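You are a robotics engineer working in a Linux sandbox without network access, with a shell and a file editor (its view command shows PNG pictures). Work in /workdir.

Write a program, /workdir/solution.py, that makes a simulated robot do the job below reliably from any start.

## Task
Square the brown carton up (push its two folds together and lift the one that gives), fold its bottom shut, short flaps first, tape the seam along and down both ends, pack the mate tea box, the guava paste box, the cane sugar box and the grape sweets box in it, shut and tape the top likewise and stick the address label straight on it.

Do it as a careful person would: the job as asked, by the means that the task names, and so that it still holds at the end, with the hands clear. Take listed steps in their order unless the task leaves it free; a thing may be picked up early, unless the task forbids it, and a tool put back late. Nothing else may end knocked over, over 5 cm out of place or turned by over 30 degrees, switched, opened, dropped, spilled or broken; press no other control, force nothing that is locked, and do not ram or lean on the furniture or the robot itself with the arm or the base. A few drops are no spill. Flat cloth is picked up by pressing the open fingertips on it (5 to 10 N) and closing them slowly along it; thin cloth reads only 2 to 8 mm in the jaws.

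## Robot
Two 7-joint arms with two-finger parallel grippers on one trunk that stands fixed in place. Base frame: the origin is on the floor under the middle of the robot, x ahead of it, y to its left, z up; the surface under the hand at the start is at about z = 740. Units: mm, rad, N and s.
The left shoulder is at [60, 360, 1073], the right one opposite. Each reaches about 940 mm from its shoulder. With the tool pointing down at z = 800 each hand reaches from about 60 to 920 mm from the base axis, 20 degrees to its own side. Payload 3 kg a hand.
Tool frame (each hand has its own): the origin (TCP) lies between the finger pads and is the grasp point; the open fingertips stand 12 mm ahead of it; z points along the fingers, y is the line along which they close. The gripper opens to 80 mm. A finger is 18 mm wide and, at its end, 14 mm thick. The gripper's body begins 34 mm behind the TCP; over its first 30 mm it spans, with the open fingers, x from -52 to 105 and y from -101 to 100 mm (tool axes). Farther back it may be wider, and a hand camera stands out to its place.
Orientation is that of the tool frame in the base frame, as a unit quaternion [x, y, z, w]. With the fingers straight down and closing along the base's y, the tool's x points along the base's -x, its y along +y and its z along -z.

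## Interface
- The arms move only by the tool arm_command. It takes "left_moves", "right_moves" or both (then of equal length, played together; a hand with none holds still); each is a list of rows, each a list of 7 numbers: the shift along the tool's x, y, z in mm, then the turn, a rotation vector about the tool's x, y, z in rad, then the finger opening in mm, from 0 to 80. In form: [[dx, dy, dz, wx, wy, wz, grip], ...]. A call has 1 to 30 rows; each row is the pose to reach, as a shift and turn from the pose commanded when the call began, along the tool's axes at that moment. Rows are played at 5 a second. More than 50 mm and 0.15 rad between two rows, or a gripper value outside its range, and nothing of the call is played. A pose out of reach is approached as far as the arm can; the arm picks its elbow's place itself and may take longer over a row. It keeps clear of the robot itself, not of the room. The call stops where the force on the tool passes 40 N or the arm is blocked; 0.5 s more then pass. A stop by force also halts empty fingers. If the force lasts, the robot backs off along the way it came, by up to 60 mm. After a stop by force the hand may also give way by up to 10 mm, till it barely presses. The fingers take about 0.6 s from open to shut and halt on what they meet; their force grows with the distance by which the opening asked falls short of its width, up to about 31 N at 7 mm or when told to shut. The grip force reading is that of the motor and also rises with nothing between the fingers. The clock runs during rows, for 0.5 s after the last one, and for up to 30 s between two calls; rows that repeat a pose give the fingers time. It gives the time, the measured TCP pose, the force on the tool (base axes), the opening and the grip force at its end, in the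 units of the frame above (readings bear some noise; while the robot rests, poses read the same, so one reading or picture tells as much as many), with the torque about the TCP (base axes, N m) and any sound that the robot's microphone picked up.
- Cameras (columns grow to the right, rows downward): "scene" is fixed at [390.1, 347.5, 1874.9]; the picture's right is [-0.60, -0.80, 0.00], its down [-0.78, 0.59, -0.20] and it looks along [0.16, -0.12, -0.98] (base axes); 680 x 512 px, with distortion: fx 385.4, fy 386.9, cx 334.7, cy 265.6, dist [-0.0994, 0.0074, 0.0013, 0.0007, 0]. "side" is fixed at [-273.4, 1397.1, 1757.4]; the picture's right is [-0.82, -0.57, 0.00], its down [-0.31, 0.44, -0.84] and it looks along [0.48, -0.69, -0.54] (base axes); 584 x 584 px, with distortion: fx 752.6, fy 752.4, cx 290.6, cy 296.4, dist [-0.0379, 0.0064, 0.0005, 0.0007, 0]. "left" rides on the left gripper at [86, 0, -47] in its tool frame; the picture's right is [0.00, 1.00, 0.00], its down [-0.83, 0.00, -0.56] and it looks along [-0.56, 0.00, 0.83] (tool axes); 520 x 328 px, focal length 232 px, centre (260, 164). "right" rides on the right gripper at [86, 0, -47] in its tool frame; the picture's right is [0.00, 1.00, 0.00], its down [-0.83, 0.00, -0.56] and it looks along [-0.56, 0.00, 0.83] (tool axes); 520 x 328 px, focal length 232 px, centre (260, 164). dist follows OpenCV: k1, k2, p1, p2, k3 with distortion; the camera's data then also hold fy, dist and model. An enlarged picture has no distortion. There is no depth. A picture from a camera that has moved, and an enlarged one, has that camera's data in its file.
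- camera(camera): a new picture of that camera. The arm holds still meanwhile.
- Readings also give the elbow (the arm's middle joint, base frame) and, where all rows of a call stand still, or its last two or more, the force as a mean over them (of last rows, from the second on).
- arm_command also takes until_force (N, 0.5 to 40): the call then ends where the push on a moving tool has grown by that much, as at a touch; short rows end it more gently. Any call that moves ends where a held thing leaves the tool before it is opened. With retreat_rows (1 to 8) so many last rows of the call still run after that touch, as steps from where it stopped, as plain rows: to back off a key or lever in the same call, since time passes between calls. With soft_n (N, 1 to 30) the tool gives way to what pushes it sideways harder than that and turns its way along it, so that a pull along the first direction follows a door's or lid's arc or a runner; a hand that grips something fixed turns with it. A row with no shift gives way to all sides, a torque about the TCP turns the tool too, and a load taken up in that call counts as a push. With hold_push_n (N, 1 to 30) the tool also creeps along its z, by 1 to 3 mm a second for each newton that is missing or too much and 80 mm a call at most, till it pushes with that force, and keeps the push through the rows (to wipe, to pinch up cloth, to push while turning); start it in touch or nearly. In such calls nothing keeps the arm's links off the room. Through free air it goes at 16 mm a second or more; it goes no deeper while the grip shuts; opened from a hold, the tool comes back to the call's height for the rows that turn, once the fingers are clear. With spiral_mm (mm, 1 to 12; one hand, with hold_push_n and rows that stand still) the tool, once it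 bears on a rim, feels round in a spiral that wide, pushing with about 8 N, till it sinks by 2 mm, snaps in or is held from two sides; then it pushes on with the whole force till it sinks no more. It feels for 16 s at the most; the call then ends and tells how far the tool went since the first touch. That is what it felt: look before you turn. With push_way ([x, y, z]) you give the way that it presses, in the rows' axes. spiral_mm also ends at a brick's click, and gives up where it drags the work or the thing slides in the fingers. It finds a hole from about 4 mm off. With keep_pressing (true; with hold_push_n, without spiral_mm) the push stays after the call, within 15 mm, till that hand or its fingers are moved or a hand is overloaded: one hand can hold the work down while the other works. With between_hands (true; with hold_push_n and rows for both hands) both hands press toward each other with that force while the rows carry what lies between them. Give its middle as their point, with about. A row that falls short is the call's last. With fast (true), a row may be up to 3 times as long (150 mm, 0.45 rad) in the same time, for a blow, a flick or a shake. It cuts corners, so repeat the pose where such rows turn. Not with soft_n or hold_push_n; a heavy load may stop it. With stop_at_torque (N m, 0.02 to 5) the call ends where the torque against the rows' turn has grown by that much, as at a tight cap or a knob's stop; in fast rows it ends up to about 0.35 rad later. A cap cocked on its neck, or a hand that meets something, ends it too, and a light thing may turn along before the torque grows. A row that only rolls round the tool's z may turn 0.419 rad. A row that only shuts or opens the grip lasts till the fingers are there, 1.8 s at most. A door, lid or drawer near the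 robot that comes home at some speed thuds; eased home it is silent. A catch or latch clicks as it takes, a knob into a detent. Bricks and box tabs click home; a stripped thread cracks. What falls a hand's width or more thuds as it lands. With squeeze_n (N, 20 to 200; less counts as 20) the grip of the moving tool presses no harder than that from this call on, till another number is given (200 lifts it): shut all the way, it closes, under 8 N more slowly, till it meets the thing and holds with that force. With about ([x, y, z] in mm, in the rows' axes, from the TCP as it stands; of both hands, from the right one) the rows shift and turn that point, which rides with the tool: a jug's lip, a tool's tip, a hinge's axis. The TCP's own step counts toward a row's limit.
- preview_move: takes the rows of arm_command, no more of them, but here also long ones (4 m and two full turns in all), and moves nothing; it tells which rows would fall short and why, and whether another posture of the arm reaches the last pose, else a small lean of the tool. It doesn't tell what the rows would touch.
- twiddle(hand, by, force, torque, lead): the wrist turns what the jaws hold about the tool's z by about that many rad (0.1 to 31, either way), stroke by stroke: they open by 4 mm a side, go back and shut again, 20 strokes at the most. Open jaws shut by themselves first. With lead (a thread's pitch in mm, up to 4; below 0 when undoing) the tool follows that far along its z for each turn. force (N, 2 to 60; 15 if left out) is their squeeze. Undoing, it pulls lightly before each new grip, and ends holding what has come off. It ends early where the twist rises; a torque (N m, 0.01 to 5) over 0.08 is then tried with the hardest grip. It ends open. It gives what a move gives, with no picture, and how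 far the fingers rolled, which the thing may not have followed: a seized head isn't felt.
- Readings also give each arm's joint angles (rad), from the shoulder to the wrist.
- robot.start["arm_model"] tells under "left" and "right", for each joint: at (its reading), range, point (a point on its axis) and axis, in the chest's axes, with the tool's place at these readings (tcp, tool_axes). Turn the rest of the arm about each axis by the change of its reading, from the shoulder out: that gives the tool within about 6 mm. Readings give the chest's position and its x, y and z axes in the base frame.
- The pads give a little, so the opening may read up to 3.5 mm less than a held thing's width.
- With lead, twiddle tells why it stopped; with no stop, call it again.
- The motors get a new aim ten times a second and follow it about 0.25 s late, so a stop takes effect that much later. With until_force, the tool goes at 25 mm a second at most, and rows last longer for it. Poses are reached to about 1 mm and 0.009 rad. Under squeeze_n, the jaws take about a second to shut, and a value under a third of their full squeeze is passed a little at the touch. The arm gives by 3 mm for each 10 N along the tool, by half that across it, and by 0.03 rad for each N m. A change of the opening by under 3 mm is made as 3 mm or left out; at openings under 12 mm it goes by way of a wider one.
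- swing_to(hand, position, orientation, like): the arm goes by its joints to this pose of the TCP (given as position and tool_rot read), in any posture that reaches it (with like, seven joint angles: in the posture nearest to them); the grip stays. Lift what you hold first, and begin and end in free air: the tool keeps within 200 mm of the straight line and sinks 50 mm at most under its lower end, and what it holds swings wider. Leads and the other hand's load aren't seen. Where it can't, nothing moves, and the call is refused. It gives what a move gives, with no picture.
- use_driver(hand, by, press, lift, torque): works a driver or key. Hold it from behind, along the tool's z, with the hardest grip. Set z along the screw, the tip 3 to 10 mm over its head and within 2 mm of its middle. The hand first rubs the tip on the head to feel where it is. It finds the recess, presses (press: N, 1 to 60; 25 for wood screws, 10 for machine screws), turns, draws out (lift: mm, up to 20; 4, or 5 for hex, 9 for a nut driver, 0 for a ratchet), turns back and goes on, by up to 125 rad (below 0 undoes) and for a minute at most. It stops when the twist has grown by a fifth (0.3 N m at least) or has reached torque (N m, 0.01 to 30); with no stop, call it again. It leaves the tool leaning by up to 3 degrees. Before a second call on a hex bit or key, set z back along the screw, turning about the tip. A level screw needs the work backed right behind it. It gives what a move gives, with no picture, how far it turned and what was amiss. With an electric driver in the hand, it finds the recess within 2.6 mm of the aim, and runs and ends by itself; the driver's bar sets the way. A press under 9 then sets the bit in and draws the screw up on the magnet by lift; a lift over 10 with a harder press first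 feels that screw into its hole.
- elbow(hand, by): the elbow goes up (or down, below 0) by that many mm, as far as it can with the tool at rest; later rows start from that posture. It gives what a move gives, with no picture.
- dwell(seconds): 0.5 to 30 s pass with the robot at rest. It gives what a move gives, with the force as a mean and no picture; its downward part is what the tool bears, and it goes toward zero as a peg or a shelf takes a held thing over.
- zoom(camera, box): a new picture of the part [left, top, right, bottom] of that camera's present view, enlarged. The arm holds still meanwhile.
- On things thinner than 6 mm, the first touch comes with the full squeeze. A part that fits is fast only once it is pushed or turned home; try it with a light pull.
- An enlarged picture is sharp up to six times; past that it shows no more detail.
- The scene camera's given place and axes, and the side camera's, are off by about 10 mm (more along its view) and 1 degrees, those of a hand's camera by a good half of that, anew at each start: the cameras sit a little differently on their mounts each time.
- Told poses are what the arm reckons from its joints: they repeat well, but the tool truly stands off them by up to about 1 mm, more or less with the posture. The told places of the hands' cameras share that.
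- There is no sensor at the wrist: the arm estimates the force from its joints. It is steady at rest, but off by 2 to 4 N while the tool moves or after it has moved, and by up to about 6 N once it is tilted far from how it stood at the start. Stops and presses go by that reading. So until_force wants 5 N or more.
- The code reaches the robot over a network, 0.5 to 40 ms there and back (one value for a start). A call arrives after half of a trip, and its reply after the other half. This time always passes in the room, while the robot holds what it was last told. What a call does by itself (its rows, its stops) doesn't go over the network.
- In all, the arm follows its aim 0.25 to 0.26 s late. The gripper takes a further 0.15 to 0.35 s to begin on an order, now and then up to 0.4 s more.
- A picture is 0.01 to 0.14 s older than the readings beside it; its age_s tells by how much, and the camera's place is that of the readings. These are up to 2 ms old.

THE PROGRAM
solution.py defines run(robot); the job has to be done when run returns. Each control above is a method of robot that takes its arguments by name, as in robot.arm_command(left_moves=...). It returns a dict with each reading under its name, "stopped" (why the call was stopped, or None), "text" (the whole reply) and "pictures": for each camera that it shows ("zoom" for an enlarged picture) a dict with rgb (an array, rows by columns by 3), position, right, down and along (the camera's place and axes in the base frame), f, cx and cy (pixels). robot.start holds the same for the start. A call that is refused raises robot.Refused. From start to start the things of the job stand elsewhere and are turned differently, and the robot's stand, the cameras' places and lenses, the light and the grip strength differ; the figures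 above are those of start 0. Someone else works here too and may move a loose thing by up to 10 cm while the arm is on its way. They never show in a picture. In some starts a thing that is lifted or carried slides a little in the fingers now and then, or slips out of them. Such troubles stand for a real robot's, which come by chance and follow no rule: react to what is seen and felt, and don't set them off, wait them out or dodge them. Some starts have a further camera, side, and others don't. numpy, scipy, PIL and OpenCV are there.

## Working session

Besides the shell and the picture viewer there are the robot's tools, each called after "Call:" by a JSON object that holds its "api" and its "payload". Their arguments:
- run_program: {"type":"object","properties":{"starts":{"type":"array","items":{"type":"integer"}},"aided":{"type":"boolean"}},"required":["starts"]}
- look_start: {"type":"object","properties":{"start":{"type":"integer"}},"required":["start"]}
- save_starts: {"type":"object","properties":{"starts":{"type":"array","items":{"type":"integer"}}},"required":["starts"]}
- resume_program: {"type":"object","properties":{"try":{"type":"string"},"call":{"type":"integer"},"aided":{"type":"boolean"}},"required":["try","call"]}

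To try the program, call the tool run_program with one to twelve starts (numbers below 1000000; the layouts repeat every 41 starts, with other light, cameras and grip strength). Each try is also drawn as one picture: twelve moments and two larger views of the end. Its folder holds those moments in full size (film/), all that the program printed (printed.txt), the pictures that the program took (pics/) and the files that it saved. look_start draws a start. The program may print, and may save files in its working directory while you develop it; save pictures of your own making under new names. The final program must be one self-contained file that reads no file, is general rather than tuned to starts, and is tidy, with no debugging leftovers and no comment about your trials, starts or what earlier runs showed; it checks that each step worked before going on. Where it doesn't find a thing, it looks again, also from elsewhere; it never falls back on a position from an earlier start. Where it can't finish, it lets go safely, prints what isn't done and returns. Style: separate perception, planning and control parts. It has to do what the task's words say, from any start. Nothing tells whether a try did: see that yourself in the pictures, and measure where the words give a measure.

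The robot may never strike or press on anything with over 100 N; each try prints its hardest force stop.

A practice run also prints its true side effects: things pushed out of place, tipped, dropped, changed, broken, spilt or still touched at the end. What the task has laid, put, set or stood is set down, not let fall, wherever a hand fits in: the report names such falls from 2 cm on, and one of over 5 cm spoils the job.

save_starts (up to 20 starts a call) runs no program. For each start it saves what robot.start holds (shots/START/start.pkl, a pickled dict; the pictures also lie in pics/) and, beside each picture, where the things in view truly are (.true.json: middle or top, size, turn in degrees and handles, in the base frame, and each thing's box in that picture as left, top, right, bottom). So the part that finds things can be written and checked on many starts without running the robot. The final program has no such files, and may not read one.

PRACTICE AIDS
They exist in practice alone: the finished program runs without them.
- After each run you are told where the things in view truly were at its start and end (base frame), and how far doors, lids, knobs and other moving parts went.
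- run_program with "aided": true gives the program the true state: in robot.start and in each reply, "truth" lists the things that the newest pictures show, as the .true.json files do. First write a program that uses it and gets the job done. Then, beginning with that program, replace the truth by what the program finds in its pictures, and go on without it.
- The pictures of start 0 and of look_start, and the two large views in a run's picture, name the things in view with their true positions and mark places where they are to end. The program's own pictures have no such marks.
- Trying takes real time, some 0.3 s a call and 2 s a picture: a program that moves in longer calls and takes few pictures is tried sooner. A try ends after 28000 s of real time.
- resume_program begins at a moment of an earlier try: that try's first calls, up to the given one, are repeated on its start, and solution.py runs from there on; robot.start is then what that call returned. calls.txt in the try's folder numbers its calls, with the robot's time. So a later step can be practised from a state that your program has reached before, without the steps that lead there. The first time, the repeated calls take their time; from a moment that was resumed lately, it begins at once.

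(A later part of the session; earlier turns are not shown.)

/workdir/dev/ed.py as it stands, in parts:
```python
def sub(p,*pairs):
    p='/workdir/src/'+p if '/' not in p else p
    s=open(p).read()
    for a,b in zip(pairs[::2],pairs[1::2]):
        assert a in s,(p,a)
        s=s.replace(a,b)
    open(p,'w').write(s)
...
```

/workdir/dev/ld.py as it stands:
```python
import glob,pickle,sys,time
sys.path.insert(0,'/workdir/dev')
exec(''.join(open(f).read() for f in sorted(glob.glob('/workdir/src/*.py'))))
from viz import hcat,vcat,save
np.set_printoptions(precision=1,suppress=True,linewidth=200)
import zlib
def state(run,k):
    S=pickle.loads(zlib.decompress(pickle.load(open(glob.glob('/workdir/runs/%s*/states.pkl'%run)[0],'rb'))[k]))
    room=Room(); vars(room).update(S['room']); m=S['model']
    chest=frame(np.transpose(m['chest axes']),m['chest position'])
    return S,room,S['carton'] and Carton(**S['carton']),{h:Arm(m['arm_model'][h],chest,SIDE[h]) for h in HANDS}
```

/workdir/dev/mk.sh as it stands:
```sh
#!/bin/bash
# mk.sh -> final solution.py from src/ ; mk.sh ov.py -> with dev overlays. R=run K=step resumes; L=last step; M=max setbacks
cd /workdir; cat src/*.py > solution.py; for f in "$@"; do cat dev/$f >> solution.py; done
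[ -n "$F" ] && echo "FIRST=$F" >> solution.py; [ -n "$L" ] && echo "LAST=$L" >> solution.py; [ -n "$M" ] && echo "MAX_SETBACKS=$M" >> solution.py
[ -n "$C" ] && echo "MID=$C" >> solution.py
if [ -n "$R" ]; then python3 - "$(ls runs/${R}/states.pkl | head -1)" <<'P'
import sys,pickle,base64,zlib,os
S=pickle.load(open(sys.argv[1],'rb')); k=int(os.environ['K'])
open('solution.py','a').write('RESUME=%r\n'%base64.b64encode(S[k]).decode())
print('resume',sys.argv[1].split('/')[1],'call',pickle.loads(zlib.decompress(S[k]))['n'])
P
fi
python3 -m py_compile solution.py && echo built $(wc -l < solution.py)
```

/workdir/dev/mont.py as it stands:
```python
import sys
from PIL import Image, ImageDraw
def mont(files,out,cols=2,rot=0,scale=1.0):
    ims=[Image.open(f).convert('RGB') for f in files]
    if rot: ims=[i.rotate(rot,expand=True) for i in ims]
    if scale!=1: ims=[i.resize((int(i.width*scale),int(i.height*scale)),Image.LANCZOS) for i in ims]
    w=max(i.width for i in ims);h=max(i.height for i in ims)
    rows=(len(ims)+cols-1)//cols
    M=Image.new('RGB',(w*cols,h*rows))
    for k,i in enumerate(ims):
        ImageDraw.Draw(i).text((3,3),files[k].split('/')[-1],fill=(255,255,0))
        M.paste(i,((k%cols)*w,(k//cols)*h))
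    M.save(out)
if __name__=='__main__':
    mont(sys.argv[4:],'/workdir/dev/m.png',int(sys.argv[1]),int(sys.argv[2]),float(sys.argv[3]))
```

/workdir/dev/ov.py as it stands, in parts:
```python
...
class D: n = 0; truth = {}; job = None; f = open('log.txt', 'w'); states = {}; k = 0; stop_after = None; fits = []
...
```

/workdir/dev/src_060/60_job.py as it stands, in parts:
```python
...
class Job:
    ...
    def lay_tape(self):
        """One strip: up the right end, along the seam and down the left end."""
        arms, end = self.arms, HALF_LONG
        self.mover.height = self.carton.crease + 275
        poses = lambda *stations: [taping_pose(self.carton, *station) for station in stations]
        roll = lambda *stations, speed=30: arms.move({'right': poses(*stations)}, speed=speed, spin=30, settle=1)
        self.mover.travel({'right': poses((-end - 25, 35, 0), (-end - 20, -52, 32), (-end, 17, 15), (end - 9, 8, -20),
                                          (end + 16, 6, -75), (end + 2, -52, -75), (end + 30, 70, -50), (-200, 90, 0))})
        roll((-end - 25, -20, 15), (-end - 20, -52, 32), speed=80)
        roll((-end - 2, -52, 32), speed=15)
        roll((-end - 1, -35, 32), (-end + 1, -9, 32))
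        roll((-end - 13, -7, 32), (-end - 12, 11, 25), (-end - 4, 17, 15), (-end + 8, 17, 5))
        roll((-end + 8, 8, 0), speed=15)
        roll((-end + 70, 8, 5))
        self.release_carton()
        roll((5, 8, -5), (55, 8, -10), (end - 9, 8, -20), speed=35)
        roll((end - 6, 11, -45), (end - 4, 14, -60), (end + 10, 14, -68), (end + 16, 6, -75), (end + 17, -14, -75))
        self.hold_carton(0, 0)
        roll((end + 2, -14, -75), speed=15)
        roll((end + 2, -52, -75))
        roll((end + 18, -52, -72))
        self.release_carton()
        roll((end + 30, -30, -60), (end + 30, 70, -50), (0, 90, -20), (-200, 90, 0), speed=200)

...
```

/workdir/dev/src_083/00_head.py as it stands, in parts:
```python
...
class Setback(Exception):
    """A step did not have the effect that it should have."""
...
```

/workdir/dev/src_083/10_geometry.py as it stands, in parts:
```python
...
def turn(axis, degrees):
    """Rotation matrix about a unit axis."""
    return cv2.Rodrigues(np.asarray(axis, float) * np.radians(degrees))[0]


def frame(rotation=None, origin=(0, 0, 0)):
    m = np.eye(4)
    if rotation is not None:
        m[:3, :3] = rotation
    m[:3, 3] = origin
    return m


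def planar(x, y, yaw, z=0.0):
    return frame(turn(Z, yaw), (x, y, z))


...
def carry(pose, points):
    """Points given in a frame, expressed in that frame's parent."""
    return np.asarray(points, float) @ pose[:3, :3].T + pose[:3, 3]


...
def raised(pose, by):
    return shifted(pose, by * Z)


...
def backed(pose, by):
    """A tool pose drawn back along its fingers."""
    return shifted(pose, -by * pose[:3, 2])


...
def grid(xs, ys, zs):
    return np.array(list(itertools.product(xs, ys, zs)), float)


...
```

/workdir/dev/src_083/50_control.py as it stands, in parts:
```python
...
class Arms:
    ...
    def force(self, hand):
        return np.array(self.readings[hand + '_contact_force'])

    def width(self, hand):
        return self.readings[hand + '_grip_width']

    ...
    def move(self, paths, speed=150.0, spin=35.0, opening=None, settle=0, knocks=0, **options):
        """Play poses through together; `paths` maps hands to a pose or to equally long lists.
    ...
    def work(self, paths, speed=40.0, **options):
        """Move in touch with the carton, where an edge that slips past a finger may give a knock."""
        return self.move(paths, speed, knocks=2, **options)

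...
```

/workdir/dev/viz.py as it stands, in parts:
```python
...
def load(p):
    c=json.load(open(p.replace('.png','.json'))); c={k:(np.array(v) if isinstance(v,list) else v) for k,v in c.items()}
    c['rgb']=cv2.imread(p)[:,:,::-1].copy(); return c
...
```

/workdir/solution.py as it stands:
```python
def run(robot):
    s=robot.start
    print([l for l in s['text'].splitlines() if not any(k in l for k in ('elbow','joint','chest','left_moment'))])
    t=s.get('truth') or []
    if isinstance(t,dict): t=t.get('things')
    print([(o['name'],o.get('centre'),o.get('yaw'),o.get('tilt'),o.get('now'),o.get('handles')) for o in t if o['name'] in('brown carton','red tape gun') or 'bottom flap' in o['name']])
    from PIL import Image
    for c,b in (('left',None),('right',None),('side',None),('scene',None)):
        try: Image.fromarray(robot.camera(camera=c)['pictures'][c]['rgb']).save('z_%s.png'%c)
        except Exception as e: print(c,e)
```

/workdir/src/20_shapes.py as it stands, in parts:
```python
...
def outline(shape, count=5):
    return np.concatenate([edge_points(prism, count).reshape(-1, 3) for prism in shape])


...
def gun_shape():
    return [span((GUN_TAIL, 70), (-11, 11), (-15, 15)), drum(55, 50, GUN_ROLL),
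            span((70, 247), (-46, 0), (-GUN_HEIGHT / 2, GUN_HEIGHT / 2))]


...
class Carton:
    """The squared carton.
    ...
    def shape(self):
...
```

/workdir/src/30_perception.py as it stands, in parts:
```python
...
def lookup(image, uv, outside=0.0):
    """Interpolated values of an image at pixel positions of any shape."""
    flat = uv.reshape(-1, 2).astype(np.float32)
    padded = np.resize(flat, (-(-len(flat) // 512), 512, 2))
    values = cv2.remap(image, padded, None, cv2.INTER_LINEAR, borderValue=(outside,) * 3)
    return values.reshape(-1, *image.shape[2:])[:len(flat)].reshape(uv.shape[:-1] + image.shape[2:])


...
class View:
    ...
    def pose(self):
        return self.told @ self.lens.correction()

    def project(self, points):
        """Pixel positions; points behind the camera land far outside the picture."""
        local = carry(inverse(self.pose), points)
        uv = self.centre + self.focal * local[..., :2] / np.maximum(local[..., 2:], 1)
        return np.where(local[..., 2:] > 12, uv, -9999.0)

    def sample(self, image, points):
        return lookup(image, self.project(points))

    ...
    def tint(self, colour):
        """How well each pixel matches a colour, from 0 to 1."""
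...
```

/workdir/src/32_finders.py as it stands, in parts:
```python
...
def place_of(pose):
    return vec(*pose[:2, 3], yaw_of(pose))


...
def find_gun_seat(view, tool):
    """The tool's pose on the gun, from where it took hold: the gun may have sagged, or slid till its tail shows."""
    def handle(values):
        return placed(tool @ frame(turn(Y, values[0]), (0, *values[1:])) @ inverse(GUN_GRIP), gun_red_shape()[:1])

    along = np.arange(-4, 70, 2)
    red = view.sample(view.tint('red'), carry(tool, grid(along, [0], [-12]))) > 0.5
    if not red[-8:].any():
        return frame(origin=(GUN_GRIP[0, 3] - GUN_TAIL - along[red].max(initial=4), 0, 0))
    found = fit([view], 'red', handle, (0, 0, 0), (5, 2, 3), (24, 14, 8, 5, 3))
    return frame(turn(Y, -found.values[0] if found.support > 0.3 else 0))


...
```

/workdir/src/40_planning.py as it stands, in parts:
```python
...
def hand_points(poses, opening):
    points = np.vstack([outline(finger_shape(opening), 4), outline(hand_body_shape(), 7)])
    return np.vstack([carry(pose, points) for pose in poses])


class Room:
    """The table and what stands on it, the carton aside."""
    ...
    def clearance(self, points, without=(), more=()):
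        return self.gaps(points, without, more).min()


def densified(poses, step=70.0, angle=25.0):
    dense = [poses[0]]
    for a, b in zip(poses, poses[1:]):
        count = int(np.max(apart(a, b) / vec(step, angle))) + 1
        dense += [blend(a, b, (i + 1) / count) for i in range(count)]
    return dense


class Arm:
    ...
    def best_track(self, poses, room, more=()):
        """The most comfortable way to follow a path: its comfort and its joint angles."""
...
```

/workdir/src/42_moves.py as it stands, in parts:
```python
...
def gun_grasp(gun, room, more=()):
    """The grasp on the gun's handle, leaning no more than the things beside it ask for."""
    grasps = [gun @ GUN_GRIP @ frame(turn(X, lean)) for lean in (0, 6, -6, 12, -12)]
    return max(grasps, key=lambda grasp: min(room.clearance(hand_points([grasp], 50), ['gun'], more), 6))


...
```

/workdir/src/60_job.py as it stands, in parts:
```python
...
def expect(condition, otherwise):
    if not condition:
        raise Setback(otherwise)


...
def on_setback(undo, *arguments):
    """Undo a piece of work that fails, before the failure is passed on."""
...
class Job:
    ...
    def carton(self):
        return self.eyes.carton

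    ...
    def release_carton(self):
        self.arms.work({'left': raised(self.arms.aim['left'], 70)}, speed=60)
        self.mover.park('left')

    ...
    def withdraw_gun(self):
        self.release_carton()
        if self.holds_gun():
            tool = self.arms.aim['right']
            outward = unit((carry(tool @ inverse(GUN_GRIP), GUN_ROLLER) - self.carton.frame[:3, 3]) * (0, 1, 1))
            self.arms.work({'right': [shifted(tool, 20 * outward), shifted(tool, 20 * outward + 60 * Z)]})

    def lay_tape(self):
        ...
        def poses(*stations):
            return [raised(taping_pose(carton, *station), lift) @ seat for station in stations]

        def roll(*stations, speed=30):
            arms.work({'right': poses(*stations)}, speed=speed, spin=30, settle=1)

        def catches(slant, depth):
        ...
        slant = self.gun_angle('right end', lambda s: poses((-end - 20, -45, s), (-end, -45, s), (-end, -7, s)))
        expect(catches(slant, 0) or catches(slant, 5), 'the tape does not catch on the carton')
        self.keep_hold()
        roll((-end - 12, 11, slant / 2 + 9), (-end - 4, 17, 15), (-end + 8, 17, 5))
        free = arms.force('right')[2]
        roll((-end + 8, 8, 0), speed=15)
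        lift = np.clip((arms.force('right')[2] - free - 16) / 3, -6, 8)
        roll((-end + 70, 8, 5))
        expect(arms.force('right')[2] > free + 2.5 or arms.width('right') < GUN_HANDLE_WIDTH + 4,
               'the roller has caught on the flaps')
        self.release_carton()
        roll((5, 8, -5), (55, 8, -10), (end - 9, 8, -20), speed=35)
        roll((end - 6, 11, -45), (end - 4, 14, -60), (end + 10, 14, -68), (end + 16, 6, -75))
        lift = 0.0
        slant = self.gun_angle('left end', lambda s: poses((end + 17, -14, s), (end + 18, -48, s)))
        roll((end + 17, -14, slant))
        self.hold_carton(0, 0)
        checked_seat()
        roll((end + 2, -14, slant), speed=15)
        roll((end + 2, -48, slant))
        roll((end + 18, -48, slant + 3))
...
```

```bash
cd /workdir; python3 dev/mont.py 4 0 0.9 runs/079_start28/pics/321_right.png runs/081_start168/pics/149_right.png runs/084_start1009/pics/467_right.png runs/089_start1001/pics/160_right.png; grep -A22 "#283 cam" runs/079_start28/log.txt | cut -c1-230; cat dev/e2.py dev/e3.py | head -60
```

```text
#283 cam right
   seat [69.  0.  0.] 0.0
#284 410s withdraw_gun/release_carton L[ 586   23 1015] F[1.5 1.7 0.1] w72 | C[500 -30 876] y-100 t90 w89 bb=53 fb=53 lb=95 rb=91  GUN droop -1 dx -1 dz 1 f43
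#285 412s travel/rise L[ 587   23 1212] F[1.4 0.6 1.2] w72 | C[500 -30 876] y-100 t90 w89 bb=53 fb=53 lb=95 rb=91  GUN droop -1 dx -1 dz 1 f43
#287 416s park/travel L[ 440  570 1212] F[ 1.  -1.1 -1.7] w72 q[-0.3 -0.4 -0.2  2.1 -0.1  1.4 -2. ] | C[500 -30 876] y-100 t90 w89 bb=53 fb=53 lb=95 rb=91  GUN droop -1 dx -1 dz 1 f43
#288 418s on_setback/withdraw_gun R[ 516 -332 1117] F[-1.2  2.1 -3.6] w22 | C[500 -30 876] y-100 t90 w89 bb=53 fb=53 lb=95 rb=91  GUN droop -1 dx -2 dz 1 f44
   SETBACK the tape gun has shifted in the fingers
END 288 C[500 -30 876] y-100 t90 w89 bb=53 fb=53 lb=95 rb=91
# ---- experiment: leave boxes on their sides
class I: count = {}; rng = np.random.default_rng(5)
_put_in = Job.put_in
def put_in(s, name, grasp, first):
    n = I.count[name] = I.count.get(name, 0) + 1
    if n > 1: return _put_in(s, name, grasp, first)
    box = s.room.things[name]; best = None; L = BOXES[name][1][0]; ih = box_in_hand(box, grasp)
    for _ in range(600):
        xy = s.carton.frame[:2, 3] + (I.rng.uniform(-60, 140), I.rng.uniform(190, 330))
        head = I.rng.uniform(90, 270); lean = np.degrees(np.arcsin(grasp[2, 0]))
        q = frame(pointing_down(head, 0), (*xy, TABLE + 260))
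        p = frame(pointing_down(head, -72), (*xy, 0)); p = raised(p, TABLE + 2 - carry(p @ ih, corners(BOXES[name][1]))[:, 2].min())
        pts = hand_points([p, raised(p, 80), backed(p, 50)], 80)
        if min(s.room.clearance(pts, [name], s.carton.bulk()), pts[:, 2].min() - TABLE + 4) > 5 and s.room.clearance(np.array([[*xy, TABLE + 15]]), [name], s.carton.shape()) > 60 and s.mover.models['left'].follow([s.arms.aim['left'], raised(s.arms.aim['left'], 200), q, raised(p, 150), p], s.arms.joints('left')) is not None: best = p, q; break
    if best is None: return _put_in(s, name, grasp, first)
    p, q = best
    s.arms.move({'left': [raised(s.arms.aim['left'], 200), q, raised(p, 150), raised(p, 10)]}, speed=200, settle=1)
    s.arms.move({'left': raised(p, -10)}, until_force=6); p = s.arms.aim['left']
    s.arms.grip({'left': 80})
    if list(BOXES).index(name) % 2 == 0:
        p = raised(p, 32); s.arms.move({'left': p}); sg = -np.sign(p[1, 1]) if I.rng.random() < .5 else np.sign(p[0, 1])
        p = shifted(p, sg * 55 * p[:3, 1] + 12 * Z); s.arms.move({'left': p}, speed=30)
    s.arms.move({'left': [backed(p, 50), raised(backed(p, 50), 150)]})
    log('   INJECT', p[:3, 3]); raise Setback('laid on its side')
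Job.put_in = put_in
_bg = box_grasps
def box_grasps(name, pose, rolls=(0,)):
    if I.count.get(name): return _bg(name, pose, rolls)
    return [pose @ planar(0, 0, h) @ frame(pointing_down(0, 18), (-12, 0, BOXES[name][1][2] / 2 - 7)) for h in (0, 180)]
_ts = Job.take_stock
def ts(s):
    _ts(s)
    log('   STOCK', [(k[:4], np.round(carry(inverse(s.carton.ground), D.truth[k]['centre'])).astype(int).tolist(), round(wrap(D.truth[k]['yaw'] - yaw_of(s.carton.ground), 180)), D.truth[k].get('tilt')) for k in BOXES if k in s.lifted and k in D.truth])
Job.take_stock = ts

# ---- dev: watch the label
def peek(job, tag):
    r = job.arms.robot
    ims = []
    for cam in ('right', 'left'):
        rep = r.camera(camera=cam); D.n += 1; ims.append(rep['pictures'][cam]['rgb'])
        tr = rep.get('truth') or []
        tr = tr.get('things', []) if isinstance(tr, dict) else tr
        for o in tr:
            if o['name'] == 'address label' and cam == 'right': log('      LABEL', tag, o)
    Image.fromarray(np.hstack(ims).astype(np.uint8)).save('p%03d_%s.jpg' % (D.n, tag), quality=90)
def lay_label(self):
    arms, path = self.arms, laying_path(self.carton, self.label_side)
    peek(self, 'peeled')
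    self.mover.travel({'right': path})
    self.hold_carton(90, 38)
    peek(self, 'over')
    arms.move({'right': path[1:3]}, speed=100, settle=5)
    self.label_side = None
    for i in range(3, len(path)):
        arms.work({'right': path[i]}, speed=25, settle=1); peek(self, 'lay%d' % i)
    arms.grip({'right': 20}); peek(self, 'open')
    for i in range(3):
        arms.work({'right': shifted(arms.aim['right'], self.carton.ground[:3, :3] @ (0, -15, 0))}, speed=25); peek(self, 'back%d' % i)
    arms.work({'right': raised(arms.aim['right'], 50)}, speed=60); peek(self, 'up')
```

View /workdir/dev/m.png

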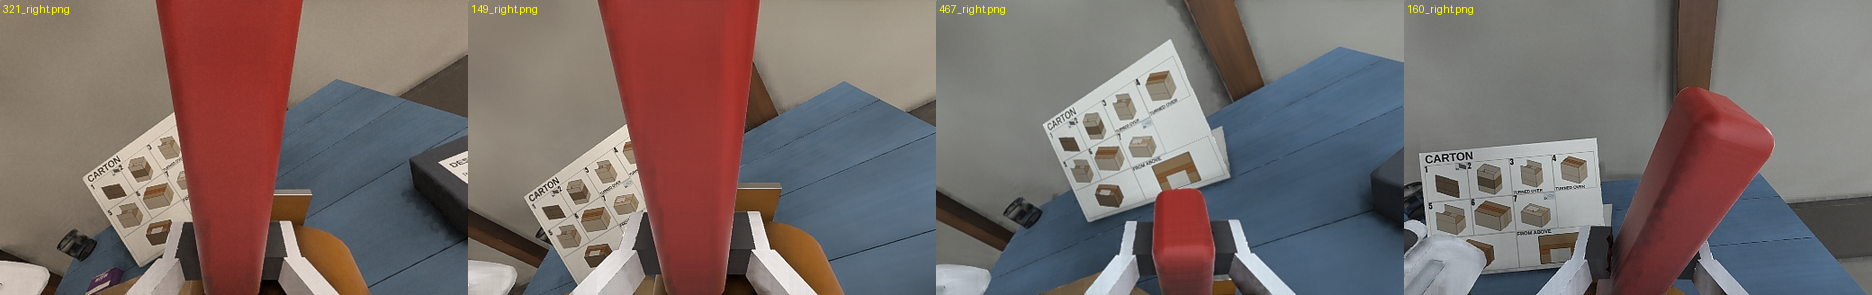

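```bash
cd /workdir; cp -r src dev/src_084; python3 - <<'E'
exec(open('dev/ed.py').read())
sub('32_finders.py','''    along = np.arange(-4, 70, 2)
    red = view.sample(view.tint('red'), carry(tool, grid(along, [0], [-12]))) > 0.5
    if not red[-8:].any():
        return frame(origin=(GUN_GRIP[0, 3] - GUN_TAIL - along[red].max(initial=4), 0, 0))
''','''    along = np.arange(0, 90, 2)
    bare = along[lookup(view.tint('red'), view.project(carry(tool, grid(along, [0], [13]))), outside=1) < 0.5]
    if len(bare) > 2:
        return frame(origin=(GUN_GRIP[0, 3] - GUN_TAIL - bare[-1] + 2 * len(bare), 0, 0))
''')
sub('60_job.py','''            arms.work({'right': poses(*stations)}, speed=speed, spin=30, settle=1)
''','''            arms.move({'right': poses(*stations)}, speed=speed, spin=30, settle=1)
            expect(arms.width('right') < GUN_HANDLE_WIDTH + 4.5, 'the tape gun has twisted in the fingers')
''','''        expect(arms.force('right')[2] > free + 2.5 or arms.width('right') < GUN_HANDLE_WIDTH + 4,
               'the roller has caught on the flaps')
        self.release_carton()
        roll((5, 8, -5), (55, 8, -10), (end - 9, 8, -20), speed=35)
''','''        self.release_carton()
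        for along, slant in ((5, -5), (55, -10), (end - 9, -20)):
            roll((along, 8, slant), speed=35)
''')
E
cat dev/ed.py; python3 - <<'E'
import pickle,zlib
S=pickle.load(open('/workdir/runs/079_start28/states.pkl','rb'));print(pickle.loads(zlib.decompress(S[max(S)]))['lenses'])
E
sed -i 's/if o>0 or t<84.*/if o>0: print(f[14:-11],o,t,s)/' dev/t35.py; python3 dev/t35.py; cat src/52_mover.py
```

```text
def sub(p,*pairs):
    p='/workdir/src/'+p if '/' not in p else p
    s=open(p).read()
    for a,b in zip(pairs[::2],pairs[1::2]):
        assert a in s,(p,a)
        s=s.replace(a,b)
    open(p,'w').write(s)
def cut(p,a,b,new):
    p='/workdir/src/'+p if '/' not in p else p
    s=open(p).read(); i=s.index(a); j=s.index(b,i) if b else len(s)
    open(p,'w').write(s[:i]+new+s[j:])
{'left': (array([ 5.21138769,  3.50706072, -1.82277816, -0.18155669,  0.24058351,
       -0.27901901]), array([ 0.01803928, -0.06803791])), 'right': (array([ 6.75489743, 53.79214649,  0.27502373,  6.45498686, -0.22737345,
        0.23593892]), array([ 0.06873242, -0.08420528]))}
463
084_start1001/pics/176 53.0 66 ####################################.........
084_start1001/pics/187 53.0 66 ####################################.........
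084_start1009/pics/467 95.0 24 ###############..............................
084_start1009/pics/474 95.0 24 ###############..............................
089_start1001/pics/160 95.0 24 ###############..............................
class Mover:
    """Takes the hands from one piece of work to the next, high over the table."""

    CRUISE = 1130.0

    def __init__(self, arms, room):
        self.arms, self.room = arms, room
        start = arms.robot.start
        chest = frame(np.transpose(start['chest axes']), start['chest position'])
        self.models = {hand: Arm(start['arm_model'][hand], chest, SIDE[hand]) for hand in HANDS}
        self.height = self.CRUISE

    def go(self, paths, opening=None):
        """Move through free air: briskly, but gently with the tape gun, which sags in the fingers if jerked."""
        arms = self.arms
        if any(arms.holds(hand, GUN_HANDLE_WIDTH) for hand in paths):
            arms.move(paths, 90, 28, settle=1)
        elif opening or any(max(apart(arms.aim[hand], pose)) > 1 for hand in paths for pose in paths[hand]):
            arms.move(paths, 240, 41, opening, settle=1)

    def aloft(self, hand, pose, joints):
        """The way up to cruising height and the posture there; it bends toward the shoulder if the arm runs out."""
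        model = self.models[hand]
        rise = max(self.height + 60 * abs(pose[2, 1]) - pose[2, 3], 0)
        for straight, drawn in itertools.product((0.5, 0.3, 0.15), range(0, 240, 30)):
            way = [raised(pose, straight * rise), shifted(pose, rise * Z + drawn * model.inward(pose))]
            track = model.follow([pose] + way, joints)
            if (track is not None and track[:, 3].min() > min(0.6, joints[3] - 0.2)
                    and track[-1, 3] > min(0.75, joints[3] - 0.05)):
                return way, track[-1]
        return [raised(pose, 50), raised(pose, 100)], joints

    def rise(self, *hands):
        with suppress(Shortfall):
            self.go({hand: self.aloft(hand, self.arms.aim[hand], self.arms.joints(hand))[0] for hand in hands})
        self.arms.resume_aim(*hands)

    def travel(self, paths, opening=None, more=()):
        """Bring hands to the first poses of their paths, in postures that can follow those paths."""
        self.rise(*paths)
        highs, descents = {}, {}
        for hand, path in paths.items():
            model = self.models[hand]
            comfort, track = model.best_track(path, self.room, more)
            if track is None:
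                raise Setback(f"the work is out of the {hand} arm's reach")
            (via, high), posture = self.aloft(hand, path[0], track[0])
            if not self.leads_to(hand, [high], [via] + path, comfort - 0.15, more):
                self.swing(hand, high, posture)
            highs[hand], descents[hand] = [high], [via, path[0]]
        self.go(highs, opening)
        self.go(descents)

    def leads_to(self, hand, way, path, comfort, more):
        """Whether an arm, as it stands, can go a way and then follow a path with that much comfort."""
        model, joints = self.models[hand], self.arms.joints(hand)
        across = model.follow([self.arms.aim[hand]] + way, joints)
        return (model.comfort(across, self.room) > min(0.2, comfort, model.comfort(joints[None], self.room) - 0.05)
                and model.comfort(model.follow(way[-1:] + path, across[-1]), self.room, more) > comfort
                and self.arms.can_follow({hand: way + path}))

    def bring(self, hand, name, in_hand, path, more):
        """Carry a thing to the first pose of a path, no higher than need be."""
        model, start = self.models[hand], self.arms.aim[hand]
        points = np.vstack([carry(in_hand, outline(own_shape(name))), hand_points([np.eye(4)], 50)])
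        comfort, track = model.best_track(path, self.room, more)
        for drawn, rise in itertools.product((0, 0.6), range(0, 330, 30)) if track is not None else ():
            height = min(start[2, 3], path[0][2, 3]) + rise
            first, last = (max(height - pose[2, 3], 0) for pose in (start, path[0]))
            way = model.arc([shifted(start, first * (Z + drawn * model.inward(start))), raised(path[0], last)],
                            [self.arms.joints(hand), track[0]])
            if way:
                swept = np.vstack([carry(pose, points) for pose in densified(way, 20, 8)])
                if (self.room.clearance(swept, [name], more) > 15 and swept[:, 2].min() > TABLE + 3
                        and self.leads_to(hand, way, path, min(comfort - 0.15, 0.1), more)):
                    return self.go({hand: way + path[:1]})
        return self.travel({hand: path}, more=more)

    def retreat(self, hand, path):
        """Go back to the start of a path from wherever on it the hand is."""
        nearest = np.argmin([sum(apart(self.arms.aim[hand], pose)) for pose in path])
        self.arms.work({hand: path[nearest::-1]})

    def part(self):
        """Draw the hands apart."""
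        aim = self.arms.aim
        line = 35 * unit((aim['left'] - aim['right'])[:3, 3] * (1, 1, 0))
        self.arms.work({hand: shifted(aim[hand], SIDE[hand] * line) for hand in HANDS})

    def swing(self, hand, pose, posture):
        """Change an arm's posture. Failing a direct way, the other hand makes room, then the arm goes in stages."""
        arms, other = self.arms, HANDS[hand == 'left']
        if arms.swing(hand, pose, posture):
            return
        aside = arms.aim[other]
        if aside[2, 3] > self.CRUISE - 10 and SIDE[other] * aside[1, 3] < 450:
            arms.move({other: frame(aside[:3, :3], (520, 500 * SIDE[other], aside[2, 3]))}, speed=240)
        for _ in range(12):
            if arms.swing(hand, pose, posture):
                return
            stages = self.models[hand].stages(arms.joints(hand), posture, min(self.height, arms.aim[hand][2, 3]))
            if not any(arms.swing(hand, *stage) for stage in stages):
                break
        raise Setback(f'the {hand} arm finds no way to its work')

    def park(self, *hands):
        self.travel({hand: [frame(pointing_down(90 * SIDE[hand]), (440, 570 * SIDE[hand], self.height))]
                     for hand in hands})
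```

```bash
cd /workdir; cat > dev/e4.py <<'E'

# ---- dev: resume in the middle of taping
_tape = Job.tape
def tape(s):
    if not getattr(D, 'inj', 0):
        D.inj = 1
        s.gun_home = s.room.things['gun']; s.gun_pitch = 30
        s.arms.aim = {h: s.arms.pose(h) for h in HANDS}; s.arms.opening = {'left': 72, 'right': 0}
        s.eyes.carton = replace(s.carton, flaps=SHUT); s.mover.height = s.carton.crease + 275
        with on_setback(s.withdraw_gun): raise Setback('inj')
    return _tape(s)
Job.tape = tape
E
R=085_start1001 K=4 L=5 M=5 dev/mk.sh ov.py e4.py
```

```text
resume 085_start1001 call 102
built 2566
```

Call:
{"api": "resume_program", "payload": {"try": "084_start1001", "call": 132, "aided": true}}

```text
start 1001: the program ran to its end; ended at 227 s after 30 calls; force stops 1, the hardest at 41 N; side effects: parcel gun is still touched; picture: runs/090_start1001/film.png
truly, at the start (base frame, mm): brown carton middle [583.0, 137.0, 742.0], turned -69.0 degrees; mate tea box middle [472.0, 337.0, 759.0], turned -120.0 degrees; brown carton inside top [532.0, 117.0, 818.0], turned -69.0 degrees; guava paste box middle [569.0, 475.0, 757.0], turned -3.0 degrees; cane sugar box middle [706.0, 371.0, 755.0], turned -81.0 degrees; grape sweets box middle [587.0, 372.0, 756.0], turned -127.0 degrees; address label middle [547.0, -380.0, 815.0], turned -103.0 degrees; brown carton back wall middle [638.0, -3.0, 751.0], turned to 178.0 degrees (shut 90.0, open 0.0); brown carton back top flap middle [730.0, 33.0, 751.0], turned to 0.0 degrees (shut 90.0, open 0.0); brown carton back bottom flap middle [546.0, -39.0, 751.0], turned to 0.0 degrees (shut 90.0, open 0.0); red tape gun middle [699.0, -218.0, 769.0], turned -3.0 degrees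; brown carton front top flap middle [675.0, 173.0, 742.0], turned to 0.0 degrees (shut 90.0, open 0.0); brown carton left wall middle [571.0, 170.0, 748.0], turned to 2.0 degrees (shut 90.0, open 0.0); brown carton front bottom flap middle [491.0, 101.0, 742.0], turned to 0.0 degrees (shut 90.0, open 0.0); brown carton left top flap middle [659.0, 204.0, 748.0], turned to 0.0 degrees (shut 90.0, open 0.0); brown carton left bottom flap middle [482.0, 135.0, 748.0], turned to 0.0 degrees (shut 90.0, open 0.0)
truly, at the end (base frame, mm): brown carton middle [503.0, 23.0, 876.0], turned -92.0 degrees; mate tea box middle [472.0, 337.0, 759.0], turned -120.0 degrees; brown carton inside top [579.0, 20.0, 931.0], turned -92.0 degrees; guava paste box middle [569.0, 475.0, 757.0], turned -3.0 degrees; cane sugar box middle [706.0, 371.0, 755.0], turned -81.0 degrees; grape sweets box middle [587.0, 372.0, 756.0], turned -127.0 degrees; address label middle [547.0, -380.0, 815.0], turned -103.0 degrees; red tape gun middle [574.0, -142.0, 1132.0], turned 96.0 degrees; brown carton back bottom flap middle [618.0, 12.0, 937.0], turned to 90.4 degrees (shut 90.0, open 0.0); brown carton front bottom flap middle [541.0, 21.0, 937.0], turned to 90.3 degrees (shut 90.0, open 0.0); brown carton right wall middle [575.0, -95.0, 876.0], turned to 87.6 degrees (shut 90.0, open 0.0); brown carton left bottom flap middle [580.0, 91.0, 932.0], turned to 91.3 degrees (shut 90.0, open 0.0); brown carton back wall middle [656.0, 11.0, 876.0], turned to 92.4 degrees (shut 90.0, open 0.0); brown carton left wall middle [583.0, 129.0, 876.0], turned to 87.6 degrees (shut 90.0, open 0.0)
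truly, parts that move: brown carton back wall turns from 90 (shut) to 0 (open) degrees: 178 at the start, 92.4 to 178 on the way, 92.4 at the end; brown carton back top flap turns from 90 (shut) to 0 (open) degrees: 0 at the start, 0 to 0 on the way, 0 at the end; brown carton back bottom flap turns from 90 (shut) to 0 (open) degrees: 0 at the start, 0 to 90.5 on the way, 90.4 at the end; brown carton front top flap turns from 90 (shut) to 0 (open) degrees: 0 at the start, 0 to 0.6 on the way, 0.4 at the end; brown carton left wall turns from 90 (shut) to 0 (open) degrees: 2 at the start, 2 to 87.6 on the way, 87.6 at the end; brown carton front bottom flap turns from 90 (shut) to 0 (open) degrees: 0 at the start, 0 to 90.4 on the way, 90.3 at the end; brown carton left top flap turns from 90 (shut) to 0 (open) degrees: 0 at the start, 0 to 0 on the way, 0 at the end; brown carton left bottom flap turns from 90 (shut) to 0 (open) degrees: 0 at the start, 0 to 91.4 on the way, 91.3 at the end
taping the bottom: inj
taping the bottom: the work is out of the right arm's reach
taping the bottom: the work is out of the right arm's reach
taping the bottom: the work is out of the right arm's reach
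taping the bottom: the work is out of the right arm's reach
taping the bottom: the work is out of the right arm's reach
taping the bottom: the work is out of the right arm's reach
taping the bottom: the work is out of the right arm's reach
Not done: taping the bottom, putting the tape gun back
```

```bash
cd /workdir; head -20 runs/090_start1001/log.txt | cut -c1-220; sed -n '/^def gun_grasp/,/^def gun_angles/p' src/42_moves.py; sed -n '/^class Arm:/,/^class Room/p' src/40_planning.py
```

```text
#103 cam left
== 4 taping the bottom (after call 103)
#104 197s withdraw_gun/release_carton L[ 581   81 1023] F[ 1.4 -1.5  1. ] w72 | C[502  23 876] y-92 t90 w88 bb=90 fb=90 lb=91 rb=93  GUN droop -4 dx 46 dz -1 f30
#105 199s travel/rise L[ 580   81 1211] F[ 0.8 -0.7  2.4] w72 | C[502  23 876] y-92 t90 w88 bb=90 fb=90 lb=91 rb=93  GUN droop -4 dx 45 dz -1 f30
#107 202s park/travel L[ 439  570 1210] F[ 0.5 -1.4  2.1] w72 q[-0.8 -0.4  0.3  2.1  0.1  1.4 -2.2] | C[503  23 876] y-92 t90 w88 bb=90 fb=90 lb=91 rb=93  GUN droop -4 dx 45 dz -1 f30
#108 205s on_setback/withdraw_gun R[ 574 -130 1215] F[ 0.5  3.  -1.1] w22 | C[503  23 876] y-92 t90 w88 bb=90 fb=90 lb=91 rb=93  GUN droop -4 dx 48 dz -0 f30 heard: rip
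   SETBACK inj
#109 206s _run_module_as_main/stand_back L[ 440  570 1250] F[ 1.1 -2.3  0.3] w72 | C[503  23 876] y-92 t90 w88 bb=90 fb=90 lb=91 rb=93  GUN droop -4 dx 48 dz -1 f30
#110 cam right
   seat [49.  0.  0.] 0.0
#111 207s travel/rise R[ 574 -129 1215] F[ 0.4  2.9 -0.9] w22 | C[503  23 876] y-92 t90 w88 bb=90 fb=90 lb=91 rb=93  GUN droop -4 dx 48 dz -0 f30
   sync right [ 1.2  0.1 -1.9] 0.8
#112 209s _run_module_as_main/stand_back L[ 440  570 1290] F[ 0.3 -1.2  1.2] w72 | C[503  23 876] y-92 t90 w88 bb=90 fb=90 lb=91 rb=93  GUN droop -4 dx 48 dz -1 f30
   sync left [-0.3  0.3 -2. ] 0.3
#113 cam right
   seat [49.  0.  0.] 0.0
#114 210s travel/rise R[ 574 -129 1215] F[ 0.8  3.1 -0.7] w22 | C[503  23 876] y-92 t90 w88 bb=90 fb=90 lb=91 rb=93  GUN droop -4 dx 48 dz -0 f30
#115 212s _run_module_as_main/stand_back L[ 440  570 1331] F[ 0.6 -3.7  1.3] w72 | C[503  23 876] y-92 t90 w88 bb=90 fb=90 lb=91 rb=93  GUN droop -4 dx 48 dz -0 f30
#116 cam right
   seat [49.  0.  0.] 0.0
def gun_grasp(gun, room, more=()):
    """The grasp on the gun's handle, leaning no more than the things beside it ask for."""
    grasps = [gun @ GUN_GRIP @ frame(turn(X, lean)) for lean in (0, 6, -6, 12, -12)]
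    return max(grasps, key=lambda grasp: min(room.clearance(hand_points([grasp], 50), ['gun'], more), 6))


def lifting_path(gun, pitch=30.0, gap=1.0):
    """Raise the gun's tail first: while the gun is level enough to sag, the table is just under its nose."""
    own = outline(gun_shape(), 2)
    poses = [gun @ frame(turn(Y, angle), (-2.2 * angle, 0, 0)) for angle in np.linspace(10, pitch, 4)]
    return [raised(pose @ GUN_GRIP, TABLE + gap - carry(pose, own)[:, 2].min()) for pose in poses]


# Weak fingers let a level gun sag, and a push across the gun prises them open. So the weaker they are,
# the more steeply they lift it and the more squarely they hold it to the carton's ends.
GUN_ANGLES = {'pitch': (50, 30), 'right end': (62, 32), 'left end': (-87, -75)}


def gun_angles(kind, strength):
class Arm:
    """The kinematics of one arm."""

    # Postures to begin a search from: fingers down, toward the other hand, and ahead in two ways.
    SEEDS = ((0.2, 0.3, 0, 1.9, 0, 1), (0.4, 0.4, -0.3, 2.1, 1.4, 1.3),
             (1.1, 0.6, 0, 2.1, -2, 1.4), (0.4, 0, 0.1, 2.5, -2.6, 1))

    def __init__(self, model, chest, side):
        self.side = side
        self.at, self.limits = np.array(model['at']), np.array(model['range'])
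        self.points = carry(chest, model['point'])
        self.axes = np.array([chest[:3, :3] @ unit(axis) for axis in model['axis']])
        self.tool = chest @ frame(Rotation.from_matrix(np.transpose(model['tool_axes'])).as_matrix(), model['tcp'])

    def forward(self, joints):
        """The tool's pose, and each joint's axis and a point on it."""
        rotation, offset = np.eye(3), np.zeros(3)
        axes, points = np.empty((2, 7, 3))
        for i, angle in enumerate(joints - self.at):
            axes[i], points[i] = rotation @ self.axes[i], rotation @ self.points[i] + offset
            rotation = rotation @ cv2.Rodrigues(self.axes[i] * angle)[0]
            offset = points[i] - rotation @ self.points[i]
        return frame(rotation, offset) @ self.tool, axes, points

    def inward(self, pose):
        """The level direction from a pose toward the shoulder."""
        return unit((self.points[0] - pose[:3, 3]) * (1, 1, 0))

    def solve(self, goal, joints):
        """Joint angles near the given ones that reach a pose, or None."""
        middle, half = self.limits.mean(1), np.ptp(self.limits, axis=1) / 2
        for step in range(50):
            tool, axes, points = self.forward(joints)
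            error = np.r_[(goal[:3, 3] - tool[:3, 3]) / 300, cv2.Rodrigues(goal[:3, :3] @ tool[:3, :3].T)[0].ravel()]
            if step > 3 and np.abs(error).max() < 0.003:
                return joints
            jacobian = np.vstack([np.cross(axes, tool[:3, 3] - points).T / 300, axes.T])
            used = (joints - middle) / half
            freedom = jacobian.T * np.clip(8 * (1 - np.abs(used)), 0.03, 1)[:, None]
            undo = freedom @ np.linalg.inv(jacobian @ freedom + 5e-4 * np.eye(6))
            ease = -0.12 * used ** 7 * (step < 25)
            change = undo @ (error - jacobian @ ease) + ease
            joints = np.clip(joints + change * min(1, 0.4 / (np.abs(change).max() + 1e-9)), *self.limits.T)
        return None

    def follow(self, poses, joints):
        """The joint angles along a path, or None if the arm cannot stay on it."""
        track = []
        for pose in densified(poses):
            joints = self.solve(pose, joints)
            if joints is None or track and np.abs(joints - track[-1]).max() > 1.2:
                return None
            track.append(joints)
        return np.array(track)

    def arc(self, ends, postures):
        """The poses between two ends as the joints turn evenly, in postures near the given ones; or []."""
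        first, last = (self.solve(pose, joints) for pose, joints in zip(ends, postures))
        if first is None or last is None:
            return []
        count = 2 + int(np.abs(last - first).max() / 0.35)
        return [ends[0], *(self.forward(joints)[0] for joints in np.linspace(first, last, count + 1)[1:-1]), ends[1]]

    def stages(self, joints, posture, height):
        """Poses and postures ever less of the way from one posture to another, with the tool kept up to a height."""
        for share in (0.5, 0.25, 0.12, 0.06):
            between = joints + share * (posture - joints)
            pose = self.forward(between)[0]
            pose = at_height(pose, max(pose[2, 3], height))
            between = self.solve(pose, between)
            if between is not None:
                yield pose, between

    def link_gap(self, track, room, more=()):
        """How far the links keep off the room; at the wrist the forearm bulges to the inner side."""
        links = []
        for joints in track:
            _, axes, points = self.forward(joints)
            elbow, wrist, last = points[[3, 5, 6]]
            bulge = wrist - 75 * self.side * axes[5]
            links += [elbow, (elbow + wrist) / 2, wrist, last, bulge, bulge + (elbow - bulge) / 4]
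        links = np.array(links)
        return min(room.clearance(links, more=more), links[:, 2].min() - TABLE) - 55

    def comfort(self, track, room, more=()):
        """High with the joints off their ends, the links clear, the elbow up and out and the shoulder untwisted."""
        if track is None:
            return -np.inf
        spare = min((track - self.limits[:, 0]).min(), (self.limits[:, 1] - track).min(), track[:, 3].min() - 0.5)
        elbow = np.array([self.forward(joints)[2][3] for joints in track])
        up, out, twist = elbow[:, 2].min(), (self.side * elbow[:, 1]).min(), np.abs(track[:, [0, 2]]).max()
        return (min(spare, 0.3) + min(self.link_gap(track, room, more), 25) / 100
                + (up - 1300) / 2000 + min(out - 250, 0) / 700 + min(1.3 - twist, 0) / 4)

    def best_track(self, poses, room, more=()):
        """The most comfortable way to follow a path: its comfort and its joint angles."""
        starts = []
        for seed, roll in itertools.product(self.SEEDS, (-2.4, -0.8, 0.8)):
            joints = self.solve(poses[0], vec(*seed, roll))
            if joints is not None and all(np.abs(joints - other).max() > 0.5 for other in starts):
                starts.append(joints)
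        tracks = [self.follow(poses, joints) for joints in starts] + [None]
        return max(((self.comfort(track, room, more), track) for track in tracks), key=lambda pair: pair[0])


def fingertips(rotation, point):
    """The tool pose that has the middle of its fingertips at a point."""
    return frame(rotation, point - TIP * rotation[:, 2])


def touching(rotation, point, normal, opening, gap=0.0):
    """The tool pose whose fingertips stand over a point and, with their nearest corner, at its plane."""
    half = opening / 2 + FINGER[1]
    nearest = np.min(corners((FINGER[0], 2 * half, 0)) @ rotation.T @ normal)
    return fingertips(rotation, point + normal * (gap - nearest))


def watching(hand, x, y, z):
    """A pose from which a hand's camera looks at a place from that hand's own side."""
    return frame(pointing_down(90 * SIDE[hand], -4), (x - 20, y + 190 * SIDE[hand], z))


def survey_poses(hand):
    stations = ((540, 340, 180, -10), (600, 400, 90, -15), (640, 300, 20, -20), (600, 320, 90, -40), (580, 200, 90, -4))
    return [frame(pointing_down(SIDE[hand] * heading, lean), (x, SIDE[hand] * y, 1130))
            for x, y, heading, lean in stations]
```

```bash
cd /workdir; cat > dev/t36.py <<'E'
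exec(open('/workdir/dev/ld.py').read())
import os
from multiprocessing import Pool
def lp(gun,pitch,gap,mode):
    own = outline(gun_shape(), 2)
    sh=(lambda a:-2.2*a) if mode==0 else (lambda a:GUN_ROLLER[0]*(1-cos(a)))
    poses = [gun @ frame(turn(Y, angle), (sh(angle), 0, 0)) for angle in np.linspace(10, pitch, 4)]
    return [raised(pose @ GUN_GRIP, TABLE + gap - carry(pose, own)[:, 2].min()) for pose in poses]
runs={}
for d in sorted(glob.glob('/workdir/runs/0[78]*_start*/states.pkl')):
    n=int(d.split('_start')[1].split('/')[0])
    if 4 in pickle.load(open(d,'rb')): runs[n%41]=d.split('/')[3]+'/'
def one(item):
    k,run=item
    S=pickle.loads(zlib.decompress(pickle.load(open('/workdir/runs/%sstates.pkl'%run,'rb'))[4]))
    room=Room(); vars(room).update(S['room']); m=S['model']
    arm=Arm(m['arm_model']['right'],frame(np.transpose(m['chest axes']),m['chest position']),-1); c=Carton(**S['carton'])
    home=room.things['gun']; gun=home @ planar(*2 * outline(gun_shape())[:, :2].mean(0), 180)
    out='%2d %s '%(k,place_of(home))
    for mode in (0,1):
        for slide in (45,100):
            seat=frame(origin=(slide,0,0))
            grasp=gun_grasp(gun,room,c.shape())@seat
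            path=[p@seat for p in lp(gun,75,5,mode)[::-1]]
            full=[raised(path[0],40)]+path+[grasp]
            com,tr=arm.best_track(full,room,c.shape())
            out+=' | %.2f cl%.0f'%(com,room.clearance(hand_points(densified(full),22),['gun'],c.shape()))
        full=[backed(gun_grasp(gun,room,c.shape()),45),gun_grasp(gun,room,c.shape())]+lp(gun,40,1,mode)
        out+=' pick %.2f ||'%arm.best_track(full,room,c.shape())[0]
    return out
with Pool(8) as p:
    for o in p.map(one,sorted(runs.items())): print(o)
E
time python3 dev/t36.py
```

```text
 0 [ 522.5 -242.8    4.7]  | 0.11 cl44 | 0.23 cl81 pick 0.45 || | -inf cl16 | 0.22 cl26 pick 0.35 ||
 1 [ 622.3 -244.6    5. ]  | -inf cl67 | -inf cl97 pick 0.34 || | 0.06 cl25 | -inf cl34 pick 0.34 ||
 2 [ 584.3 -401.9   14.4]  | 0.30 cl48 | 0.38 cl-2 pick 0.44 || | -0.25 cl48 | -0.16 cl-2 pick 0.44 ||
 3 [ 661.8 -216.6    5.3]  | -inf cl36 | -inf cl10 pick 0.16 || | -inf cl11 | -inf cl10 pick 0.16 ||
 4 [ 590.4 -235.3   11.7]  | -inf cl71 | -inf cl36 pick 0.16 || | -inf cl10 | -inf cl27 pick 0.16 ||
 5 [ 622.  -344.     5.2]  | -inf cl67 | -inf cl96 pick 0.42 || | -inf cl57 | -inf cl77 pick 0.42 ||
 6 [ 637.5 -267.     1.9]  | -inf cl94 | -inf cl93 pick 0.41 || | -inf cl42 | -inf cl52 pick 0.41 ||
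 7 [ 511.3 -380.5    5.7]  | 0.14 cl39 | 0.19 cl56 pick 0.46 || | -inf cl32 | -0.16 cl41 pick 0.30 ||
 8 [ 600.6 -340.9   -0.1]  | 0.17 cl71 | -inf cl109 pick 0.43 || | -inf cl64 | -inf cl86 pick 0.43 ||
 9 [ 521.6 -294.4    5. ]  | 0.12 cl50 | 0.23 cl89 pick 0.46 || | -inf cl49 | -0.20 cl50 pick 0.33 ||
10 [ 598.2 -373.8   -5.4]  | 0.25 cl108 | -inf cl156 pick 0.43 || | -inf cl78 | -inf cl116 pick 0.43 ||
11 [ 581.3 -235.8   -4. ]  | 0.37 cl80 | 0.02 cl56 pick 0.41 || | 0.40 cl11 | 0.01 cl29 pick 0.37 ||
12 [ 573.4 -223.4   -8.3]  | 0.40 cl80 | 0.34 cl115 pick 0.40 || | 0.41 cl3 | 0.33 cl29 pick 0.34 ||
13 [ 569.7 -353.4    7.9]  | 0.24 cl77 | 0.35 cl109 pick 0.44 || | -inf cl65 | -0.24 cl76 pick 0.39 ||
14 [ 622.4 -245.5    4.9]  | -inf cl67 | -inf cl96 pick 0.40 || | 0.09 cl28 | -inf cl40 pick 0.40 ||
15 [ 522.4 -344.5    5. ]  | 0.17 cl63 | 0.22 cl96 pick 0.46 || | -inf cl57 | -0.20 cl63 pick 0.32 ||
16 [ 616.8 -350.3   17.8]  | 0.07 cl25 | -inf cl-20 pick 0.43 || | -0.01 cl25 | -inf cl-20 pick 0.43 ||
17 [ 606.4 -232.1   -2.6]  | -inf cl93 | -inf cl113 pick 0.26 || | 0.30 cl6 | -inf cl32 pick 0.24 ||
18 [ 522.1 -394.1    5.1]  | 0.16 cl67 | 0.21 cl96 pick 0.46 || | -inf cl57 | -0.16 cl59 pick 0.32 ||
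19 [ 637.1 -325.3   13.7]  | -inf cl65 | -inf cl19 pick 0.32 || | -inf cl46 | -inf cl19 pick 0.32 ||
21 [ 507.5 -353.4    0.3]  | 0.18 cl72 | 0.19 cl2 pick 0.46 || | -inf cl68 | -0.16 cl2 pick 0.31 ||
22 [ 538.4 -374.9   14.4]  | 0.20 cl57 | 0.21 cl95 pick 0.46 || | -inf cl48 | -0.14 cl48 pick 0.36 ||
23 [ 569.1 -280.7    1.5]  | 0.30 cl91 | 0.38 cl107 pick 0.44 || | -inf cl44 | -inf cl53 pick 0.42 ||
24 [ 522.6 -243.1    5.1]  | 0.11 cl44 | 0.22 cl83 pick 0.45 || | -inf cl18 | 0.21 cl27 pick 0.35 ||
25 [ 558.2 -327.5   18.2]  | 0.17 cl16 | 0.28 cl-25 pick 0.45 || | -inf cl16 | -0.20 cl-25 pick 0.38 ||
26 [ 673.8 -192.6    3.7]  | -inf cl63 | -inf cl111 pick -inf || | -inf cl0 | -inf cl30 pick -inf ||
27 [ 602.6 -170.    22.8]  | -inf cl16 | -inf cl-26 pick -0.03 || | -inf cl-0 | -inf cl-26 pick -0.06 ||
28 [ 571.9 -358.9    5.3]  | 0.25 cl18 | 0.36 cl-30 pick 0.44 || | -inf cl18 | -0.25 cl-30 pick 0.39 ||
29 [ 575.3 -315.9   -2.8]  | 0.31 cl92 | 0.38 cl122 pick 0.44 || | -inf cl65 | -inf cl87 pick 0.42 ||
30 [ 522.5 -244.6    4.8]  | 0.11 cl45 | 0.22 cl81 pick 0.45 || | -inf cl16 | 0.21 cl27 pick 0.35 ||
31 [ 732.4 -261.5    6.1]  | -inf cl128 | -inf cl163 pick -inf || | -inf cl40 | -inf cl56 pick -inf ||
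32 [ 627.8 -201.6    8.7]  | -inf cl83 | -inf cl30 pick 0.10 || | -inf cl5 | -inf cl28 pick 0.10 ||
33 [ 522.1 -244.     5. ]  | 0.10 cl45 | 0.22 cl84 pick 0.45 || | -inf cl19 | 0.21 cl28 pick 0.35 ||
34 [ 640.4 -317.    -8.2]  | -inf cl48 | -inf cl0 pick 0.41 || | -inf cl48 | -inf cl0 pick 0.41 ||
35 [ 564.3 -324.4    7.5]  | 0.23 cl0 | 0.34 cl-48 pick 0.45 || | -inf cl0 | -0.26 cl-48 pick 0.38 ||
36 [ 601.6 -204.5   12.7]  | -inf cl27 | -inf cl-20 pick 0.22 || | -inf cl13 | -inf cl-20 pick 0.22 ||
37 [ 582.  -321.8   16. ]  | 0.27 cl71 | 0.38 cl104 pick 0.44 || | -inf cl49 | -0.30 cl50 pick 0.41 ||
38 [ 601.7 -214.3   15. ]  | -inf cl71 | -inf cl9 pick 0.14 || | -inf cl8 | -inf cl9 pick 0.14 ||
39 [ 617.5 -347.8   -0. ]  | -inf cl20 | -inf cl15 pick 0.42 || | -inf cl20 | -inf cl15 pick 0.42 ||
40 [ 692.4 -243.3    5.1]  | -inf cl19 | -inf cl-28 pick -inf || | -inf cl19 | -inf cl-28 pick -inf ||
real	0m9.535s
user	0m18.295s
sys	0m0.133s
```

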